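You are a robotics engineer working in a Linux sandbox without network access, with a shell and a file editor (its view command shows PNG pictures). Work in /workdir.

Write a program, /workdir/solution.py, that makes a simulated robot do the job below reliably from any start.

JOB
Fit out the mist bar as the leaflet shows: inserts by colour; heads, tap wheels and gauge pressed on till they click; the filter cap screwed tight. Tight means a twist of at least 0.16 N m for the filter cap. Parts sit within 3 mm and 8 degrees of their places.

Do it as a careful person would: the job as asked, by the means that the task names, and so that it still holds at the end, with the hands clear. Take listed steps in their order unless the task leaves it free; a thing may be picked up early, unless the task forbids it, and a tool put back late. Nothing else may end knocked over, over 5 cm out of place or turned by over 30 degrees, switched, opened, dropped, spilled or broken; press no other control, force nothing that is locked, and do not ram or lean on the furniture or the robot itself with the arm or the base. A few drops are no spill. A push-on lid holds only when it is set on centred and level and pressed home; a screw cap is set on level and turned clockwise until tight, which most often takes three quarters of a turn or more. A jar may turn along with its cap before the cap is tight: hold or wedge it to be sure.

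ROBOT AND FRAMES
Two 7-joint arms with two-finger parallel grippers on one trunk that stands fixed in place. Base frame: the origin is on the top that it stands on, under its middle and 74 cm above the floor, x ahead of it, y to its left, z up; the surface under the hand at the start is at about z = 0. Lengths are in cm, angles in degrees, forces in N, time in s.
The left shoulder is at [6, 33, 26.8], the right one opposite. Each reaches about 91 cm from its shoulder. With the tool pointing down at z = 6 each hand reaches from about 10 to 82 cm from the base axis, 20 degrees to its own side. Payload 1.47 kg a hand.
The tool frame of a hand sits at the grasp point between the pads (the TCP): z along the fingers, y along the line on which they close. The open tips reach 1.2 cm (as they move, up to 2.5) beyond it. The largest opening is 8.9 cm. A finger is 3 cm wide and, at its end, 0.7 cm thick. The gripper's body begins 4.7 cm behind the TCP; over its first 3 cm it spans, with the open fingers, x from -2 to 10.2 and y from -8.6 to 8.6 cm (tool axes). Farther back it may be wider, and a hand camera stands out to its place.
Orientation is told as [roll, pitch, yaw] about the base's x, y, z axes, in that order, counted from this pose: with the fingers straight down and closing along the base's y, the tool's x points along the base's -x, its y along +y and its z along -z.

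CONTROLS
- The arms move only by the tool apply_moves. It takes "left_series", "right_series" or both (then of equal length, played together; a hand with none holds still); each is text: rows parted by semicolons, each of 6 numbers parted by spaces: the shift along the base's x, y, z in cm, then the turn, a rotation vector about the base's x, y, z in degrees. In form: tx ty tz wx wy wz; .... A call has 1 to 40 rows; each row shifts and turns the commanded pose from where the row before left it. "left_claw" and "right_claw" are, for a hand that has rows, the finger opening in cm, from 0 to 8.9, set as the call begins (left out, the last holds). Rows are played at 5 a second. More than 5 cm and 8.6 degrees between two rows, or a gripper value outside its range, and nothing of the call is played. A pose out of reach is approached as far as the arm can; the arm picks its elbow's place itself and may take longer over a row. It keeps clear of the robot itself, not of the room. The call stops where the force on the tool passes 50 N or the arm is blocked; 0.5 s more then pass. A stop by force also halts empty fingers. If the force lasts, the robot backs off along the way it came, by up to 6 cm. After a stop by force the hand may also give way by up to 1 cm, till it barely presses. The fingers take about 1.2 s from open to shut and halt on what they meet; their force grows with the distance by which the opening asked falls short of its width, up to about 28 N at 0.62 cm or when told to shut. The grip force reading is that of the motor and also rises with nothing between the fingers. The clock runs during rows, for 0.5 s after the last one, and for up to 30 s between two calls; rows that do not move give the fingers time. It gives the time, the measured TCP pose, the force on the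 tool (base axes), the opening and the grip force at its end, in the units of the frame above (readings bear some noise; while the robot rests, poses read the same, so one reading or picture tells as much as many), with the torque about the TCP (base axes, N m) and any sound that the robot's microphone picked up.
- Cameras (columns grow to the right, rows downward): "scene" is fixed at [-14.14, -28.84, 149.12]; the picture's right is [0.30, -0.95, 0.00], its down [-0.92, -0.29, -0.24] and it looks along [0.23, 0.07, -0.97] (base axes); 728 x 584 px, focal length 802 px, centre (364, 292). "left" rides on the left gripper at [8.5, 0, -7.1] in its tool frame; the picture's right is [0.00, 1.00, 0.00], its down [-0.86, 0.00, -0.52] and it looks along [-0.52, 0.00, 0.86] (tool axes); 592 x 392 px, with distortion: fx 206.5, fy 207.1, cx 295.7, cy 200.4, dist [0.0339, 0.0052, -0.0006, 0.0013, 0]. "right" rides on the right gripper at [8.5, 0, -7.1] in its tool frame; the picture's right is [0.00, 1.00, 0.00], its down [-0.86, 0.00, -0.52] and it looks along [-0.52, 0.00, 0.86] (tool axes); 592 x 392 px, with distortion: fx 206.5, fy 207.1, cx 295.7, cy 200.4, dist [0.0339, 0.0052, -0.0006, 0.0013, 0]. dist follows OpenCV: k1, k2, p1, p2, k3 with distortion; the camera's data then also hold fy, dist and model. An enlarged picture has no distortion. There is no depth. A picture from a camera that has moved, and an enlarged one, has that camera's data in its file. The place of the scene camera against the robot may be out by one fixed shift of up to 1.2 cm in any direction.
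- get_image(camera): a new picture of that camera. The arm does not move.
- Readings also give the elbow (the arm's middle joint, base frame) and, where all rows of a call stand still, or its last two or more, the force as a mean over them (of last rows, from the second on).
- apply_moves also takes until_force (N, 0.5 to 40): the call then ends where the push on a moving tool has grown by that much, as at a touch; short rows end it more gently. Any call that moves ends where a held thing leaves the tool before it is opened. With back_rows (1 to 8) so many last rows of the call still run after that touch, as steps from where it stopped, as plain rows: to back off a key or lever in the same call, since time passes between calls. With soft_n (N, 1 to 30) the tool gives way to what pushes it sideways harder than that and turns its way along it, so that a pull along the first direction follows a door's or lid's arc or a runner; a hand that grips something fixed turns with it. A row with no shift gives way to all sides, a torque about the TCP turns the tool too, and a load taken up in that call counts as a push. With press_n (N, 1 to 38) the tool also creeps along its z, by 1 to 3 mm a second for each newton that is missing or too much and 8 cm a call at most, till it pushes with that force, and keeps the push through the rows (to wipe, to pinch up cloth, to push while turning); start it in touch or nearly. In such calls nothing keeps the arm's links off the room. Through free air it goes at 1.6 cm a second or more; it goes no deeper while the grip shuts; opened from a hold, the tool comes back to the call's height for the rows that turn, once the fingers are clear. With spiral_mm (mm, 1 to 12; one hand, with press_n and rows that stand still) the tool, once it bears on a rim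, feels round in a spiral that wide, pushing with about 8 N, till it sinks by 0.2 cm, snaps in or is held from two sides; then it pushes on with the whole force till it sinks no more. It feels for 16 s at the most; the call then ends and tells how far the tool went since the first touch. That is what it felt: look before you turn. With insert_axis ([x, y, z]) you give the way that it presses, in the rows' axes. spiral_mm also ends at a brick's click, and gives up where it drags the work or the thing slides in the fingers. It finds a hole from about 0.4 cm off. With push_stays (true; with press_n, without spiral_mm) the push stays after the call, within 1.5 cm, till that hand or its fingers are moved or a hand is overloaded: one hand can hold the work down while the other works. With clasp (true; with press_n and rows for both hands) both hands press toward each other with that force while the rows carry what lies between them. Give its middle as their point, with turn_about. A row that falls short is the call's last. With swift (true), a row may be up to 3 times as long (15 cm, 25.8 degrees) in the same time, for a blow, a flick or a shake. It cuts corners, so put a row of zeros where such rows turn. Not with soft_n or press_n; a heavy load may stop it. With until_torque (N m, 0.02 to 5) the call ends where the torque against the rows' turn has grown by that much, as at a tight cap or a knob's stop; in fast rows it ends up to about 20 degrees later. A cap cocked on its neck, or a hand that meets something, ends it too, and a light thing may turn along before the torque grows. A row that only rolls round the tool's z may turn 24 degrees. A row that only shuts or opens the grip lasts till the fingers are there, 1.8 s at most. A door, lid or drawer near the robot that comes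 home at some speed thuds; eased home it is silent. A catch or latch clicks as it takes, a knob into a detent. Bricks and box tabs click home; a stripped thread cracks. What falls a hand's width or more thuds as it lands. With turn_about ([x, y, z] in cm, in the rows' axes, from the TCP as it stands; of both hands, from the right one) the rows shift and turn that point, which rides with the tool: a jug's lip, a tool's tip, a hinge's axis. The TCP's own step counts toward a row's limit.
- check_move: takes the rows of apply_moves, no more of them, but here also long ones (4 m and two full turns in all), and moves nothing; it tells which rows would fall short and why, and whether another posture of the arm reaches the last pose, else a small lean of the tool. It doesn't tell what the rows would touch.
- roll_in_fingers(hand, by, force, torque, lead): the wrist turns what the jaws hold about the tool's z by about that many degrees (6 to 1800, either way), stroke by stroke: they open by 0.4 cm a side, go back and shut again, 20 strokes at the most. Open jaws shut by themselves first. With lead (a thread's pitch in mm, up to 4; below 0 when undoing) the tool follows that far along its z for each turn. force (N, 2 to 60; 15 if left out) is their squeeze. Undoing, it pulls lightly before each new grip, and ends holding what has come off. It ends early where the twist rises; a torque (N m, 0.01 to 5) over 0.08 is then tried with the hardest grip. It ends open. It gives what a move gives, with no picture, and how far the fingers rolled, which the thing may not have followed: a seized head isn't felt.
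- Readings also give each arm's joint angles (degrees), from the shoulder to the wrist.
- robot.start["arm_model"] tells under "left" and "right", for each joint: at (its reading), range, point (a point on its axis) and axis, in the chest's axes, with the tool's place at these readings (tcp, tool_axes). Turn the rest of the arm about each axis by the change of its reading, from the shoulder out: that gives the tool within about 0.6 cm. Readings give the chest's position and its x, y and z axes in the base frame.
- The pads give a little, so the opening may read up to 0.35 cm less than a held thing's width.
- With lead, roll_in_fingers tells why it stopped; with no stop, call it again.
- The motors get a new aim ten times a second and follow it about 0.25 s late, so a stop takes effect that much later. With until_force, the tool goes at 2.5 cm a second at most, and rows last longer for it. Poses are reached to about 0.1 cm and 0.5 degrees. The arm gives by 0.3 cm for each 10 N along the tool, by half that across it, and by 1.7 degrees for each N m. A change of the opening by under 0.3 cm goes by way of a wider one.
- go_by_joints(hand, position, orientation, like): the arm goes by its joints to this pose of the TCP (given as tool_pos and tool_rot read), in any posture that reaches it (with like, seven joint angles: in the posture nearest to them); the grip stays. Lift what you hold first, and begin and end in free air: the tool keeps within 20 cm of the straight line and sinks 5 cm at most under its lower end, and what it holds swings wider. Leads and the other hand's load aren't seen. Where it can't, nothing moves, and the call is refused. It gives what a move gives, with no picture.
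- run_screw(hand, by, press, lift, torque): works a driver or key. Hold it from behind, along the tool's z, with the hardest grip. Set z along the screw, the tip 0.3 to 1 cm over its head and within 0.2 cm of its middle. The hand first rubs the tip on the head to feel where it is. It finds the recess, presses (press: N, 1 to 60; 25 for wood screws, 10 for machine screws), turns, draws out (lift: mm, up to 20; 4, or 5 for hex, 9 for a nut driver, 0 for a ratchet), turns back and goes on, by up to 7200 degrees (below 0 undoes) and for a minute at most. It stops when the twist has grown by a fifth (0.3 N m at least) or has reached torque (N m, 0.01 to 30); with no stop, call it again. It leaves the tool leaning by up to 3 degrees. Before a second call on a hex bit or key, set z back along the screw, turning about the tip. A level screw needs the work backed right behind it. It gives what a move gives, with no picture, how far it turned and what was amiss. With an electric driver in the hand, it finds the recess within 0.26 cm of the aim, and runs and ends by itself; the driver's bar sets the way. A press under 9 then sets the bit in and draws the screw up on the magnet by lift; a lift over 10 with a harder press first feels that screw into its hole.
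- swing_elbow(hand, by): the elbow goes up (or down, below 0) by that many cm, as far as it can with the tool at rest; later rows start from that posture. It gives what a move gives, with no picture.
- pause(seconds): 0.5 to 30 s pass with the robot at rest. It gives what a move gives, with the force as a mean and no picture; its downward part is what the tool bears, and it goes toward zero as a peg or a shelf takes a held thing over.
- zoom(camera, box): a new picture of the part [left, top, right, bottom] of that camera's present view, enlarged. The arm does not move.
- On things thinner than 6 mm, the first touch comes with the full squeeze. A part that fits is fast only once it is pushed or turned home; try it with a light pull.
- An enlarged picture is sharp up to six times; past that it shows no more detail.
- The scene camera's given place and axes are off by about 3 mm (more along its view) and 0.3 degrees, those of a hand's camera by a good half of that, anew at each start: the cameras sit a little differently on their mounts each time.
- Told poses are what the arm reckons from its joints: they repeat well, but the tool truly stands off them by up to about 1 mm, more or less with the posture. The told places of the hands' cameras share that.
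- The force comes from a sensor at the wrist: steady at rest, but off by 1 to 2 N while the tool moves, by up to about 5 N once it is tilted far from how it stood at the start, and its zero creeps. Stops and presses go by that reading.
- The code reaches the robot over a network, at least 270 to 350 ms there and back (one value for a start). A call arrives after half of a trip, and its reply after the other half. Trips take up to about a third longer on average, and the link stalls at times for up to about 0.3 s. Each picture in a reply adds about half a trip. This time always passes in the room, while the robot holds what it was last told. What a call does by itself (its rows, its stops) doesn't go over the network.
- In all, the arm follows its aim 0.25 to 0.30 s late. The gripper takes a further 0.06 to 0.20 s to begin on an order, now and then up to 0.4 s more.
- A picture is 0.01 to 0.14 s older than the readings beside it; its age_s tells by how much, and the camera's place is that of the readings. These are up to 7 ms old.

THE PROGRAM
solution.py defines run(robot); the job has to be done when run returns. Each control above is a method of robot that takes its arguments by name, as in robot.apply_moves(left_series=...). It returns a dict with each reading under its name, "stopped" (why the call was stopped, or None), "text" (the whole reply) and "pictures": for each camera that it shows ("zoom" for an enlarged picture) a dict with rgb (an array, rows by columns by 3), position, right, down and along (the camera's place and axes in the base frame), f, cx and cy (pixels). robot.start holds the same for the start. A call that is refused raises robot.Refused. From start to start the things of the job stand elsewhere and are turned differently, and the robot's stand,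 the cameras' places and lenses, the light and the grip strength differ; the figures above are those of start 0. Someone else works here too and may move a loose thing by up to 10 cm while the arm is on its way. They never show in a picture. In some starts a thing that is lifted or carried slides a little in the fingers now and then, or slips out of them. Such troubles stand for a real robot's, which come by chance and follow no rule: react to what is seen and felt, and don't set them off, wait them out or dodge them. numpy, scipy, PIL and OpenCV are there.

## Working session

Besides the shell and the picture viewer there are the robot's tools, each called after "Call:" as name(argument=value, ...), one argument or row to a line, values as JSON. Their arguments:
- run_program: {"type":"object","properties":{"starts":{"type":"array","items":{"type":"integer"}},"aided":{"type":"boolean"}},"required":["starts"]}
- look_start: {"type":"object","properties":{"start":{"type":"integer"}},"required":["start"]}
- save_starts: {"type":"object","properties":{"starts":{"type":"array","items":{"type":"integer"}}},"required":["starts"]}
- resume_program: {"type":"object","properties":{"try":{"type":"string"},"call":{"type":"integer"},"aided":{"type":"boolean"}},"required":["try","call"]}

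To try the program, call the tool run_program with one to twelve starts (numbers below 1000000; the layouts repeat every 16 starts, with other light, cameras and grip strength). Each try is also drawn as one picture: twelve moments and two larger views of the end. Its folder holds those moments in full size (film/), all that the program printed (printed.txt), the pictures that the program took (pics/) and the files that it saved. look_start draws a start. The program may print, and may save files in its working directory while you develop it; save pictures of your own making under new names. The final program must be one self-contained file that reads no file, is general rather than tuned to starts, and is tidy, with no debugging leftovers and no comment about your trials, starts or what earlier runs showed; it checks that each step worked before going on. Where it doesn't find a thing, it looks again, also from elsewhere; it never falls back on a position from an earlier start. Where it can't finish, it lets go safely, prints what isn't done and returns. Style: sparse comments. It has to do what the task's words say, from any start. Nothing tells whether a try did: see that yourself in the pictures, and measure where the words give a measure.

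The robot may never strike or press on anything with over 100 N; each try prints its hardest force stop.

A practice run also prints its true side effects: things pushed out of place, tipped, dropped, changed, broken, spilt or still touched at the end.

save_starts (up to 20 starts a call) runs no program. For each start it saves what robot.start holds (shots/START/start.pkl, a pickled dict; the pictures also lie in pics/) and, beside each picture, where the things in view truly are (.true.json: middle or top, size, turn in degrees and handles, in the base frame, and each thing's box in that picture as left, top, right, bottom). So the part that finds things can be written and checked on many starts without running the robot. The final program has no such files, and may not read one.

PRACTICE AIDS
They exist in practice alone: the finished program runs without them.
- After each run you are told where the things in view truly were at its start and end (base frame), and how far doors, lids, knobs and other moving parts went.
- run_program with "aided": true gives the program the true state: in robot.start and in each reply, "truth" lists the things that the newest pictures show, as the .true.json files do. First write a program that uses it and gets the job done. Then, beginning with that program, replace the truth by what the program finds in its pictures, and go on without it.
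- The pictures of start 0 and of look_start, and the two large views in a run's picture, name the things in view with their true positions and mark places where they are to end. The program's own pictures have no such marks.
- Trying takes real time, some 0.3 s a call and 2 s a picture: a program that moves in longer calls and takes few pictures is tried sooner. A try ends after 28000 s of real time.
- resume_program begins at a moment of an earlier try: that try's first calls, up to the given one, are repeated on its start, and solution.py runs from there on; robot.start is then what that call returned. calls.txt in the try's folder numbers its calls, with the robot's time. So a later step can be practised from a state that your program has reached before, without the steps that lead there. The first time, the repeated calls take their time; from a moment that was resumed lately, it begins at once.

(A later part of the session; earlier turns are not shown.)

```bash
cd /workdir/dev; cat p4_scene.py
```

```text
# ---------------------------------------------------------------- finding things

LEVELS = (0.0, 0.9)  # the table and the boards on it
PITCH, BAR_TOP, SOCKET_TOP, STEM_TOP, NECK_TOP = 4.4, 3.0, 4.5, 4.15, 5.6
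STEM_ROW, GAUGE_STEM, NECK = -4.4, (-2.1, 13.8), (-2.1, 19.2)
SHEET_WIDTH, SHEET_HEIGHT, SHEET_DEPTH = 42.0, 26.3, 15.2


class Bar:
    """The origin lies under the middle socket; y runs along the sockets toward the filter."""

    def __init__(self, origin, yaw, colours):
        self.origin, self.yaw, self.colours = origin, yaw, colours

    def at(self, x, y, z=0.0):
        return self.origin + x * heading(self.yaw) + y * heading(self.yaw + 90) + z * UP

    def box(self, xs, ys, top):
        return Block([self.at(*corner) for corner in itertools.product(xs, ys, (-1, top))])

    def blocks(self):
        return [self.box((-7.5, 3.1), (-12.9, 23.5), 0.6), self.box((-6.9, 2.7), (-12.0, 22.4), BAR_TOP),
                self.box((0, 4.3), (18.2, 20.2), 2.6), self.box((-1, 1), (-9.8, 9.8), SOCKET_TOP),
                self.box((-4.8, -4.0), (-9.2, 9.2), STEM_TOP), pillar(self.at(*GAUGE_STEM), 0.5, STEM_TOP),
                pillar(self.at(*NECK), 2.05, NECK_TOP)]

    def edges(self):
        neck = self.at(*NECK, NECK_TOP)
        circles = [circle(neck, 1.84, "red"), circle(neck, 1.51, "red", -1)]
        for k, colour in enumerate(self.colours):
            circles += [circle(self.at(0, (k - 2) * PITCH, BAR_TOP), 1.74, colour),
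                        circle(self.at(0, (k - 2) * PITCH, SOCKET_TOP - 0.03), 0.645, "black")]
        return tuple(np.concatenate(column) for column in zip(*circles))


def fit_bar(bar, views, spread, reach, occluders=(), fix=None):
    """Returns the bar moved onto the pictures' edges and the share of them found.

    `fix`, the mount correction that the views share, is refined in place if given.
    """
    bar = Bar(bar.origin, bar.yaw, bar.colours)
    mount = [0.2] * 3 + [np.radians(0.25)] * 3 if fix is not None else [1e-5] * 6
    prior = np.diag(1 / np.r_[spread, spread, spread / 12, mount] ** 2)
    hidden = [v.cover(list(occluders) + v.hand) for v in views]
    moved = np.zeros(9)
    for shrink in (1, 1, 0.7, 0.5, 0.3, 0.2, 0, 0):
        normal, pull, found, total = prior.copy(), -prior @ moved, 0.0, 0
        for view, mask in zip(views, hidden):
            edges = view.visible(bar.edges(), mask)
            if len(edges[0]) < 12:
                continue
            px = float(np.clip(reach * shrink * view.scale(edges[0].mean(0)), 2.0, 30.0))
            offset, weight, gain = view.measure(edges, px)
            w = robust(offset, weight, px) / (max(len(offset), 100) * (0.1 + 0.02 * px) ** 2)
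            jac = np.c_[gain[:, :2], np.cross(edges[0] - bar.origin, gain)[:, 2], -gain @ view.told_axes.T,
                        -np.cross(edges[0] - view.eye, gain) @ view.told_axes.T]
            normal += jac.T @ (jac * w[:, None])
            pull += jac.T @ (offset * w)
            found += (weight * (np.abs(offset) < 1.2)).sum()
            total += len(offset)
        step = np.linalg.solve(normal, pull)
        moved += step
        bar.origin, bar.yaw = bar.origin + np.r_[step[:2], 0], bar.yaw + np.degrees(step[2])
        if fix is not None:
            fix += step[3:]
    return bar, found / max(total, 30)


def outlines(likeness):
    return cv2.findContours((likeness > 0.5).astype(np.uint8), cv2.RETR_EXTERNAL, cv2.CHAIN_APPROX_NONE)[0]


def mean_seen(views, points, value):
    """The mean of value(view, row, col) over the views that show each point; nan where none does."""
    total, count = 0.0, 0.0
    for view in views:
        uv = view.project(points)
        seen = view.inside(uv)
        total, count = total + seen * value(view, *view.pixels(uv)), count + seen
    return np.where(count > 0, total / np.maximum(count, 1), np.nan)


def find_bar(views):
    """Looks for five coloured discs in a row."""
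    discs = []
    for view, colour in itertools.product(views, INSERTS):
        for outline in outlines(view.plain_tones[TONES.index(colour)]):
            if len(outline) > 30 and view.inside(outline[:, 0], 1).all():
                hull = view.ground(cv2.convexHull(outline)[:, 0], BAR_TOP)[:, :2].astype(np.float32)
                centre, radius = cv2.minEnclosingCircle(hull)
                if 1.45 < radius < 2.0 and cv2.contourArea(hull) > 5:
                    discs.append((np.r_[centre, 0], colour))
    centres = np.array([centre for centre, _ in discs])
    best, least = None, 0.8
    for a, b in itertools.permutations(centres, 2):
        if abs(flat(a, b) - 4 * PITCH) < 0.8:
            misses = np.linalg.norm(np.linspace(a, b, 5)[:, None] - centres, axis=-1)
            bar = Bar((a + b) / 2, bearing(b - a) - 90, [discs[i][1] for i in misses.argmin(1)])
            stems = np.array([bar.at(STEM_ROW, y, BAR_TOP) for y in np.arange(-10, 22, 0.5)])
            metal = mean_seen(views, stems, greyness)
            if misses.min(1).max() < least and np.nansum(metal) > 0.5 * len(stems):
                best, least = bar, misses.min(1).max()
    return best


def greyness(view, row, col):
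    contrast = view.logs[row, col] - view.wood
    return ramp(contrast[..., 2] - contrast[..., 0], 0.15, 0.35)


def find_leaflet(views, bar):
    """The leaning sheet behind the bar, by the step from wood to paper along its foot and sides."""
    def step(points, inward):
        inner, outer = (mean_seen(views, points + s * inward, greyness) for s in (1, -1))
        return np.nan_to_num(inner - outer).mean(-1)

    middle, rise = bar.at(0, 0), np.array([SHEET_DEPTH, 0, SHEET_HEIGHT]) / SHEET_HEIGHT
    gaps, across = np.arange(4, 26, 0.2), np.arange(-14, 14.1)[:, None]
    feet = []
    for yaw in bar.yaw + np.arange(-16, 16.1):
        line = middle + gaps[:, None, None] * heading(yaw) + across * heading(yaw + 90) + 0.3 * UP
        scores = step(line, 0.35 * heading(yaw)) + step(line, 0.7 * heading(yaw))
        feet.append((scores.max() / 2, yaw, gaps[scores.argmax()]))
    score, yaw, gap = max(feet)
    if score < 0.3:
        return []
    back, side = heading(yaw), heading(yaw + 90)
    shifts, heights = np.arange(-15, 15, 0.2), np.arange(1, 9, 0.5)[:, None]
    slope = middle + gap * back + shifts[:, None, None] * side + heights * (rise[0] * back + UP)
    scores = sum(step(slope + s * SHEET_WIDTH / 2 * side, -s * 0.5 * side) for s in (1, -1))
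    foot = middle + (gap - 0.2) * back + shifts[scores.argmax()] * side
    section = (-UP, 0.4 * UP, SHEET_DEPTH * back + SHEET_HEIGHT * UP, (SHEET_DEPTH + 1) * back - UP)
    return [Block([foot + s * (SHEET_WIDTH / 2 + 0.2) * side + p for s in (1, -1) for p in section])]


def find_cloth(views):
    """The heap of yellow cloth, as a mound."""
    heaps = []
    for view in views:
        for outline in outlines(1.6 * cv2.blur(view.plain_tones[TONES.index("yellow")], (7, 7))):
            rim = view.ground(cv2.convexHull(outline)[:, 0], 1.5)[:, :2].astype(np.float32)
            if len(rim) > 5 and cv2.contourArea(outline) > 60 * view.scale(np.r_[rim.mean(0), 0]) ** 2:
                heaps.append((view.inside(outline[:, 0], 2).mean(), cv2.contourArea(outline), rim))
    if not heaps:
        return []
    rim = max(heaps, key=lambda heap: heap[:2])[2]
    rim = np.c_[rim + 1.5 * unit(rim - rim.mean(0)), np.zeros(len(rim))]
    return [Block(rim - UP, rim + 3 * UP, 0.5 * (rim + rim.mean(0)) + 10 * UP)]


def match(solid, views, span):
    """Slides the solid over its support to where its colours fit best, and scores that."""
    steps = np.arange(-span, span + 0.01, 0.225)
    shifts = np.array([(x, y, 0) for x, y in itertools.product(steps, steps)])
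    around, main, scores = ring(0, 1)[:, :2], TONES.index(solid.shape.tone), []
    for view in views:
        centre = view.project(solid.centre)
        if not view.inside(centre, solid.shape.radius * view.scale(solid.centre)):
            continue
        points, areas, tones = solid.skin(view.eye)
        if not (tones == main).any():
            scores.append(np.zeros(len(shifts)))
            continue
        uv, slide = view.project(points), (view.project(solid.centre + shifts) - centre)[:, None]
        row, col = view.pixels(uv + slide)
        filled = view.tones[tones, row, col] @ areas / areas.sum()
        clear = 1 - ramp(view.masked[row, col] @ areas / areas.sum(), 0.6, 0.9)
        body = uv[tones == main]
        row, col = view.pixels(body[(body @ around.T).argmax(0)] + around * (0.3 * view.scale(solid.centre) + 1) + slide)
        spill = (view.tones[main, row, col] * ~view.masked[row, col]).mean(1)
        scores.append((filled - spill) * clear)
    if not scores:
        return Solid(solid.kind, solid.centre, solid.axis, -1.0)
    scores = np.sort(scores, axis=0)
    total = (scores[1:] if len(scores) > 2 else scores).mean(0)
    return Solid(solid.kind, solid.centre + shifts[total.argmax()], solid.axis, float(total.max()))


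def stances(kind, view, uv, level):
    """The ways in which a part could rest on that level so that it shows at that pixel."""
    turns = range(0, 360 if kind in ("head", "gauge") else 180, 20)
    for axis in [UP] + [heading(turn) for turn in turns]:
        solid = Solid(kind, np.zeros(3), axis)
        solid.centre = view.ground(uv, level + solid.depth)
        points, areas, tones = solid.skin(view.eye)
        areas = areas * (tones == TONES.index(solid.shape.tone))
        if areas.any():
            shown = areas @ points / areas.sum()
            solid.centre = solid.centre + view.ground(uv, shown[2]) - shown
            yield solid


def spots(view, kind):
    """Pixels at the middle of patches of the part's colour."""
    shape = SHAPES[kind]
    size = shape.radius * view.scale(view.ground(view.size / 2, 2))
    likeness = view.tones[TONES.index(shape.tone)] * ~view.masked
    smooth = cv2.GaussianBlur(likeness, (0, 0), 0.6 * size)
    window = np.ones((2 * int(size) + 1,) * 2, np.uint8)
    peaks = (smooth >= cv2.dilate(smooth, window)) & (smooth > 0.33)
    peaks &= cv2.blur(likeness, (int(7 * size + 10),) * 2) < 0.55
    return cv2.connectedComponentsWithStats(peaks.astype(np.uint8))[3][1:]


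def overlap(a, b):
    return min(a.distance(b.centre), b.distance(a.centre)) < 0.3


def settle(guess, views):
    """Refines a guess on the outlines, and scores it by colour and outline together."""
    views = [v for v in views if v.inside(v.project(guess.centre))]
    solid = fit_solid(guess, views, [0.5, 0.5, 0.5, 1, 1, 12], 0.45)
    solid.score = match(solid, views, 0).score * (0.3 + 0.7 * solid.score)
    return solid


def find_parts(views, kinds, level=np.mean(LEVELS)):
    """All that looks like a loose part, the most convincing first."""
    found = []
    for kind, view in itertools.product(kinds, views):
        for uv in spots(view, kind):
            rough = view.ground(uv, level + 1.5)
            if not 0 < rough[0] < 80 or any(p.kind == kind and p.score > 0.6 and p.distance(rough) < 0.4 for p in found):
                continue
            guesses = [match(s, views, 0.9) for s in stances(kind, view, uv, level)]
            ranked = sorted(guesses[1:], key=lambda s: -s.score)
            tried = [settle(s, views) for s in guesses[:1] + ranked[:1] if s.score > 0.3]
            if all(s.score < 0.7 for s in tried):
                tried += [settle(s, views) for s in ranked[1:3] if s.score > 0.5]
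            found += tried
    kept = []
    for part in sorted(found, key=lambda s: -s.score - 0.05 * s.axis[2]):
        free = all(block.distance(part.centre) > 0 for block in views[0].fixtures)
        if part.score > 0.36 and free and not any(overlap(part, other) for other in kept):
            kept.append(part)
    return kept


def placed(solid, axis, view, level):
    """The solid with that axis, moved along the line of sight until it rests on that level."""
    solid = Solid(solid.kind, solid.centre, axis)
    return Solid(solid.kind, view.ground(view.project(solid.centre), level + solid.depth), axis)


def locate(guess, views):
    """The pose that fits close-up pictures best; a part that rests level is preferred to a tilted one."""
    def level_fits(axes):
        return [fit_solid(placed(guess, axis, views[0], level), views, [0.4, 0.4, 0.001, 0.01, 0.01, 15], 0.4)
                for axis in axes for level in levels]

    def free_fits(starts):
        return [fit_solid(start, views, [0.4, 0.4, 0.4, 15, 15, 15], 0.4) for start in starts]

    def ranked(solids):
        return sorted(solids, key=lambda s: -s.score)

    levels = LEVELS + (BAR_TOP,) * bool(guess.centre[2] - guess.depth > 2)
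    ends = (1, -1) if guess.kind in ("head", "gauge") else (1,)
    lying = abs(guess.axis[2]) < 0.7
    level = ranked(level_fits([end * heading(bearing(guess.axis)) for end in ends] if lying else [UP * np.sign(guess.axis[2])]))
    free = ranked(free_fits([guess] + level[:2]))
    if max(level[0].score, free[0].score) < 0.8:
        sideways = [heading(turn) for turn in range(0, 180, 30)]
        level = ranked(level + level_fits([end * axis for end in ends for axis in [UP] + sideways]))
        tilted = [Solid(guess.kind, free[0].centre, unit(2 * UP + heading(turn))) for turn in range(0, 360, 60)]
        free = ranked(free + free_fits(free[:1] + level[:3] + tilted))
    off_level = abs(turned(4 * free[0].lean)) > 4 * 5 or abs(free[0].centre[2] - level[0].centre[2]) > 0.5
    best = free[0] if off_level and free[0].score > level[0].score + 0.07 else level[0]
    if guess.kind in REVERSIBLE and best.lean > 120 or guess.shape.bore and angle(best.axis, guess.axis) > 120:
        return best.flipped()
    return best


def in_fingers(expected, view, axes):
    """Where a held part is: as gripped, unless the picture shows that it has slid or turned."""
    best = fit_solid(expected, [view], [0.1, 0.2, 0.03, 0.1, 0.1, 0.1], 0.3, axes)
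    strayed = abs((best.centre - expected.centre) @ axes[:, 0]) > 0.2
    if best.score > 0.75 and not strayed:
        return best
    ranked = [(0.4, expected), (best.score - 0.1 * strayed, best)]
    for slide in (0.3, 0.8, 1.3, -0.3, -0.8):
        guess = Solid(expected.kind, expected.centre - slide * UP, expected.axis)
        solid = fit_solid(guess, [view], [0.07, 0.2, 0.4, 0.1, 0.1, 0.1], 0.3, axes)
        ranked.append((solid.score - 0.07, solid))
    for turn in (7, -7, 16, -16, 28, -28):
        guess = Solid(expected.kind, expected.centre, spin(axes[:, 1] * np.radians(turn)) @ expected.axis)
        solid = fit_solid(guess, [view], [0.3, 0.2, 0.3, 0.1, 5, 0.1], 0.4, axes)
        ranked.append((solid.score - 0.2, solid))
    return max(ranked, key=lambda entry: entry[0])[1]


def hollowness(solid, views, height):
    """How much darker the middle of an end face is than its edge; None where no view shows that face."""
    face, outward = solid.at(height), solid.axis * np.sign(height - 0.1)
    view = max(views, key=lambda v: unit(v.eye - face) @ outward)
    if unit(view.eye - face) @ outward < 0.3:
        return None
    frame = solid.frame(UP)
    middle, edge = (view.logs[view.pixels(view.project(face + ring(0, f * solid.shape.radius) @ frame))].mean(1)
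                    for f in solid.shape.bore)
    return float(np.median(edge) - np.percentile(middle, 30))


def roughness(views, points):
    """The strongest edge that the pictures show near each point of the table."""
    worst = np.full(len(points), np.nan)
    for view in views:
        smooth = cv2.GaussianBlur(view.logs, (0, 0), 1.0)
        slope = np.hypot(*np.gradient(smooth, axis=(0, 1))).max(-1) * view.scale(view.ground(view.size / 2, 0))
        uv = view.project(points[:, None] + np.vstack([ring(0, r, 32) for r in np.arange(0, 2.8, 0.25)]))
        worst = np.fmax(worst, np.where(view.inside(uv).all(1), slope[view.pixels(uv)].max(1), np.nan))
    return np.nan_to_num(worst, nan=9.0)
```

```bash
cd /workdir/dev; cat p5_arm.py p6_grasp.py
```

```text
# ---------------------------------------------------------------- arms

TOOL_DOWN = np.diag([-1.0, 1.0, -1.0])
WIDE_OPEN, PAD_HALF, PAD_LENGTH = 8.9, 1.5, 4.3
SHOULDER, WRIST_BACK, WRIST_ASIDE = 26.8, 27.7, 7.6
GIVE = 0.03  # cm per N along the tool


class Stuck(Exception):
    """A step did not go as planned."""


class Lost(Stuck):
    def __init__(self, kind, place):
        super().__init__(f"the {named(kind)} is not where it should be")
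        self.kind, self.place = kind, place


def named(kind):
    return f"{kind} insert" if kind in INSERTS else kind


def attitude(yaw, tilt):
    """Tool axes; a positive tilt raises the camera's side."""
    return spin(UP * np.radians(yaw)) @ TOOL_DOWN @ spin([0, np.radians(tilt), 0])


def series(rows):
    return ";".join(" ".join(f"{v:.4f}" for v in row) for row in rows)


def tip_reach(gap):
    return float(np.interp(gap, (0, 1, 2, 3, 4, 5, 6, 8.9), (2.44, 2.52, 2.53, 2.49, 2.41, 2.29, 2.12, 1.23)))


def hand_pieces(gap):
    """The gripper as (corners in tool axes, margin), fingers first."""
    def piece(zs, xs, near, far, margin):
        return np.array([(x, y, z) for z, ys in zip(zs, (near, far)) for x in xs for y in ys], float), margin

    tip, y, pieces = tip_reach(gap), gap / 2, []
    for s in (1, -1):
        pad, back = s * (y + np.array([0, 0.7])), s * (y + np.array([0.7, 1.3]))
        pieces += [piece((tip, tip - PAD_LENGTH), (-PAD_HALF, PAD_HALF), pad, pad, 0.12),
                   piece((tip - 1, tip - PAD_LENGTH), (-0.8, 0.8), back, back, 0.1),
                   piece((tip - 3.7, tip - 7.3), (-1.5, 1.5), (s * y, s * (y + 2.4)), (0, s * (y + 5.2)), 0.4)]
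    return pieces + [piece((-4.7, -8), (-2, 3.8), (-5.3, 5.3), (-5.3, 5.3), 0.7),
                     piece((-8, -18), (-3.8, 3.8), (-5.3, 5.3), (-5.3, 5.3), 0.8),
                     piece((-18, -31), (-4, 4), (-4, 4), (-4, 4), 1.0),
                     piece((-6.4, -9.8), (3.8, 10.5), (-1.9, 1.9), (-1.9, 1.9), 0.7)]


@lru_cache
def hand_points(gap):
    points, margins = [], []
    for corners, margin in hand_pieces(gap):
        c = corners.reshape(2, 2, 2, 3)
        sizes = [np.linalg.norm(np.diff(c, axis=k), axis=-1).max() for k in range(3)]
        shares = [np.linspace(0, 1, int(size / (0.3 + 1.4 * margin)) + 2) for size in sizes]
        grid = np.array([f for f in itertools.product(*shares) if min(f) == 0 or max(f) == 1])
        a, b, d = (np.c_[1 - f, f] for f in grid.T)
        points.append(np.einsum("ni,nj,nk,ijkl->nl", a, b, d, c))
        margins.append(np.full(len(grid), margin))
    return np.vstack(points), np.concatenate(margins)


class Arm:
    """One arm with its camera. A pose is (x, y, z, yaw, tilt)."""

    def __init__(self, robot, name):
        self.robot, self.name, self.state = robot, name, robot.start
        self.side = 1 if name == "left" else -1
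        shoulder = np.array(robot.start["arm_model"][name]["point"][1], float)
        self.base = (shoulder + robot.start["chest position"]) * [1, 1, 0]
        self.fix = np.zeros(6)
        self.lens = View(robot.start["pictures"][name])
        self.mount = (self.lens.told_eye - self.position) @ self.rotation
        self.mount_axes = self.lens.told_axes @ self.rotation
        self.heard, self.held, self.parked = [], None, False

    def reading(self, key):
        return np.array(self.state[f"{self.name}_{key}"], float)

    @property
    def position(self):
        return self.reading("tool_pos")

    @property
    def rotation(self):
        return Rotation.from_euler("xyz", self.reading("tool_rot"), degrees=True).as_matrix() @ TOOL_DOWN

    @property
    def gap(self):
        return float(self.reading("finger_gap"))

    @property
    def pose(self):
        r = self.rotation
        yaw = bearing(r[:, 1]) - 90
        wound = self.azimuth(self.position) + 180 + self.side * self.reading("joint angles")[6]
        return np.r_[self.position, wound + turned(yaw - wound), np.degrees(np.arctan2(r[2, 0], -r[2, 2]))]

    def azimuth(self, point):
        return bearing(point[:2] - self.base[:2])

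    def twist(self, pose):
        """Yaw against the arm's own direction; the wrist cannot pass through 0 or 360."""
        return (pose[3] - self.azimuth(pose)) % 360

    def wrist(self, pose):
        """The wrist's middle, and the direction from the tool's axis toward it."""
        along = attitude(*pose[3:])[:, 2]
        behind = pose[:3] - WRIST_BACK * along
        elbow = self.base + 52 * UP + 0.2 * (behind - self.base) * [1, 1, 0] - behind
        aside = unit(elbow - along * (elbow @ along))
        return behind + WRIST_ASIDE * aside, aside

    def stretch(self, pose):
        return np.linalg.norm(self.wrist(pose)[0] - self.base - SHOULDER * UP)

    def within_reach(self, pose):
        wrist, aside = self.wrist(pose)
        twist, roll = self.twist(pose), bearing(aside @ attitude(*pose[3:])) % 360
        return (flat(wrist - WRIST_ASIDE * aside, self.base) > 18.3 and abs(twist - roll) < 130
                and np.linalg.norm(wrist - self.base - SHOULDER * UP) < 63.3
                and min(twist, roll) > 12 and max(twist, roll) < 348
                and min(flat(point, self.base * [1, -1, 1]) for point in (pose, wrist)) > 21)

    def clearance(self, pose, gap, obstacles, held=None, floor=-9.0):
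        """Room to spare between the hand, with what it holds, and the obstacles."""
        points, margins = hand_points(round(gap, 1))
        extra = held.corners[::2] if held else np.zeros((0, 3))
        points = np.vstack([pose[:3] + np.vstack([points, extra]) @ attitude(*pose[3:]).T, self.wrist(pose)[0]])
        margins = np.r_[margins, np.full(len(extra), 0.2), 7.0]
        room = np.min(points[:, 2] - margins) - floor
        for thing in obstacles:
            if thing.distance(pose[:3]) < (14 if abs(pose[4]) < 20 else 34):
                room = min(room, np.min(thing.distance(points) - margins))
        return room

    def holding(self):
        return self.held is not None and abs(self.gap - 2 * self.held.shape.radius) < 0.45

    def carried(self):
        return self.held.moved(self.rotation, self.position)

    def path(self, start, goal, stride, turn):
        """Poses from start to goal, swinging about the arm's base."""
        a, b = (np.r_[flat(p, self.base), self.azimuth(p), p[2:]] for p in (start, goal))
        b[3] = b[1] + self.twist(goal)
        if not -12 < a[3] - a[1] < 372:
            a[3] = a[1] + self.twist(start)
        length = np.linalg.norm((b - a)[:3] * [1, np.radians(max(a[0], b[0])), 1])
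        count = int(max(1, np.ceil(length / stride), np.ceil(np.hypot(*(b - a)[3:]) / turn)))
        steps = a + (b - a) * np.arange(1, count + 1)[:, None] / count
        return [np.r_[(self.base + s[0] * heading(s[1]))[:2], s[2:]] for s in steps]

    def rows(self, goals, stride, turn, rest=0):
        pose, rotation, rows = self.pose, self.rotation, []
        for goal in goals:
            for step in self.path(pose, np.array(goal, float), stride, turn):
                after = attitude(*step[3:])
                change = Rotation.from_matrix(after @ rotation.T).as_rotvec(degrees=True)
                rows.append(np.r_[step[:3] - pose[:3], change])
                pose, rotation = step, after
            rows += [np.zeros(6)] * rest
        return rows

    def call(self, control, **arguments):
        try:
            self.state = getattr(self.robot, control)(**arguments)
        except self.robot.Refused as refusal:
            raise Stuck(str(refusal)) from refusal
        self.heard += [line for line in self.state["text"].splitlines() if line.startswith("heard")]
        return self.state["stopped"]

    def heard_click(self):
        return any("snap" in sound or "click" in sound for sound in self.heard)

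    def play(self, rows, gap=None, **options):
        if gap is not None:
            options[f"{self.name}_claw"] = float(np.clip(gap, 0, WIDE_OPEN))
        for first in range(0, len(rows), 40):
            stopped = self.call("apply_moves", **{f"{self.name}_series": series(rows[first:first + 40])}, **options)
            if stopped:
                return stopped
        return None

    def go(self, *goals, gap=None):
        """Moves through free air."""
        stopped = self.play(self.rows(goals, 7, 18, rest=1), gap, swift=True)
        if stopped or np.linalg.norm(self.position - goals[-1][:3]) > 1.0:
            raise Stuck(f"the {self.name} arm fell short of its pose")

    @property
    def tangled(self):
        """Whether the elbow has swung out to one side, which brings the joints near their limits."""
        return abs((self.reading("elbow") - self.base) @ heading(self.azimuth(self.position) + 90)) > 17

    def reaches(self, *goals):
        rows = self.rows(goals, 25, 60)
        return "fall short" not in self.robot.check_move(**{f"{self.name}_series": series(rows)})["text"]

    def feel(self, *goals, force, stride=0.5):
        """Moves slowly; true where a touch ended the move."""
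        return bool(self.play(self.rows(goals, stride, 3, rest=1), until_force=force))

    def grip(self, gap):
        self.play([np.zeros(6)] * 3, gap)

    def picture(self, point, zoom):
        """An enlarged picture centred on the point."""
        q = self.mount_axes @ ((point - self.position) @ self.rotation - self.mount)
        half = self.lens.size / 2 / zoom
        centre = np.clip(self.lens.c + self.lens.f * q[:2] / max(q[2], 1.0), half, self.lens.size - half)
        reply = self.robot.zoom(camera=self.name, box=np.r_[centre - half, centre + half].tolist())
        view = View(reply["pictures"]["zoom"], self.fix.copy())
        view.hand = [Block(self.position + corners @ self.rotation.T) for corners, _ in hand_pieces(self.gap)[:6]]
        return view

    def viewpoint(self, point, yaw, tilt, distance):
        """The pose that shows the point clear of the fingers, in the upper half of the picture."""
        sight = unit(self.mount_axes[2] - 0.44 * self.mount_axes[1])
        return np.r_[point - attitude(yaw, tilt) @ (self.mount + distance * sight), yaw, tilt]


# ---------------------------------------------------------------- grasps

LOWEST_TILT, HIGHEST_TILT = -32, 76
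FINAL_TILTS = (0, -15, -25, -30, 20, 45, 60, 65, 70, 75)
CRAMPED = 16  # with the wrist nearer to the shoulder than this, the elbow has to swing out


@dataclass
class Grasp:
    arm: Arm
    pose: np.ndarray
    gap: float
    held: Solid  # the part in tool axes
    final_tilt: float  # the tool's tilt for setting it down
    lying: bool  # whether it then lies
    room: float
    merit: float

    def unlike(self, other):
        """By how many degrees two grasps of a part differ."""
        return (abs(turned(self.pose[3] - other.pose[3])) + abs(self.pose[4] - other.pose[4])
                + abs(self.final_tilt - other.final_tilt) + 90 * (self.arm is not other.arm))


def down_in_tool(tilt):
    return attitude(0, tilt).T @ -UP


@lru_cache(maxsize=None)
def pad_spot(kind, axis_tilt, first, last):
    """Where on the pads a part is held best when it is turned between two supports.

    `axis_tilt` is the tool's tilt at which the part stands upright; `first` and `last` are the tool's
    tilt and the height of the part's centre over the support. Returns the centre in tool axes and the
    length of the contact.
    """
    shape = SHAPES[kind]
    tip = tip_reach(2 * shape.radius)
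    if axis_tilt == last[0] == 0:
        return np.array([0, 0, tip + shape.tips - shape.height / 2]), 1.5
    centres = np.array([(x, 0, z) for x in np.arange(-3.5, 3.5, 0.1) for z in np.arange(-1, 4.5, 0.1)])
    heights = np.linspace(*shape.band, 30)
    contact = centres[:, None] - (heights - shape.height / 2)[:, None] * down_in_tool(axis_tilt)
    depth = np.minimum(PAD_HALF - np.abs(contact[..., 0]), PAD_LENGTH / 2 - np.abs(contact[..., 2] - tip + PAD_LENGTH / 2))
    length = ramp(depth, 0, 0.3).mean(1) * np.ptp(shape.band)
    spare = np.min([height + (centres - tip * UP) @ down_in_tool(tilt) - PAD_HALF * abs(down_in_tool(tilt)[0])
                    for tilt, height in (first, last)], axis=0)
    best = np.argmax(np.where(spare >= 0.15, np.minimum(length, 1.5) + 0.6 * np.minimum(spare, 0.9), -1))
    return centres[best], float(length[best])


def approaches(part):
    """Yields (part, yaw, lean): the fingers close across the part, and tilting by `lean` would right it."""
    if part.lean < 1:
        yield from ((part, yaw, 0) for yaw in range(0, 360, 15))
    elif part.lean > 179:
        yield from ((part, yaw, lean) for yaw in range(0, 360, 15) for lean in (180, -180))
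    else:
        for way in [part, part.flipped()] if part.kind in REVERSIBLE and part.lean > 60 else [part]:
            for aside in (0, 7, -7, 14, -14):
                yield way, bearing(way.axis) + 180 + aside, way.lean
                yield way, bearing(way.axis) + aside, -way.lean


def grasps(part, arms, obstacles):
    """The ways to take the part that leave room, to set it down standing or else lying."""
    shape = part.shape
    support = max(level for level in (*LEVELS, BAR_TOP) if level < max(part.centre[2] - part.depth, 0) + 0.1)
    near = [thing for thing in obstacles if thing.distance(part.centre) < 36]
    for (way, yaw, lean), final, lying in itertools.product(approaches(part), FINAL_TILTS, (False, True)):
        axis_tilt = final + 90 * np.sign(lean) * lying
        tilt = axis_tilt - lean
        if not LOWEST_TILT <= tilt <= HIGHEST_TILT or lying and abs(lean) < 60:
            continue
        centre, contact = pad_spot(part.kind, axis_tilt, (round(tilt), round(part.centre[2] - support, 2)),
                                   (final, shape.radius if lying else shape.height / 2))
        pose = np.r_[part.centre - attitude(yaw, tilt) @ centre, yaw, tilt]
        held = Solid(part.kind, centre, -down_in_tool(axis_tilt))
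        askew = angle(attitude(yaw, tilt) @ held.axis, way.axis)
        slack = 0.5 * np.ptp(shape.band) * np.sin(np.radians(askew))
        for arm in [arm for arm in arms if contact > 0.35 and arm.within_reach(pose)]:
            for extra in (0.8, 0.5, 0.25):
                gap = 2 * (shape.radius + extra + slack)
                room = arm.clearance(pose, gap, near)
                if not -0.9 < room < 0.2:
                    break
            merit = (2 * min(room, 0.5) - 3 * (room < 0) + extra + 1.5 * min(contact, 1.2) - 0.04 * askew
                     - 2.2 * lying - 0.01 * max(abs(tilt), abs(final)) - 0.01 * flat(pose, arm.base)
                     - max(CRAMPED - arm.stretch(pose), 0))
            if room > -0.35:
                yield Grasp(arm, pose, gap, held, final, lying, room, merit)


def pose_for(held, point, yaw, tilt):
    """The pose that brings the held part's lowest point, under its centre, to the point."""
    carried = held.moved(attitude(yaw, tilt), 0)
    return np.r_[point + UP * carried.depth - carried.centre, yaw, tilt]


def level_tilt(held, near):
    """The tilt, close to `near`, at which the held part stands or lies level."""
    upright = np.degrees(np.arctan2(held.axis[0], -held.axis[2]))
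    return near + turned(4 * (upright - near)) / 4
```

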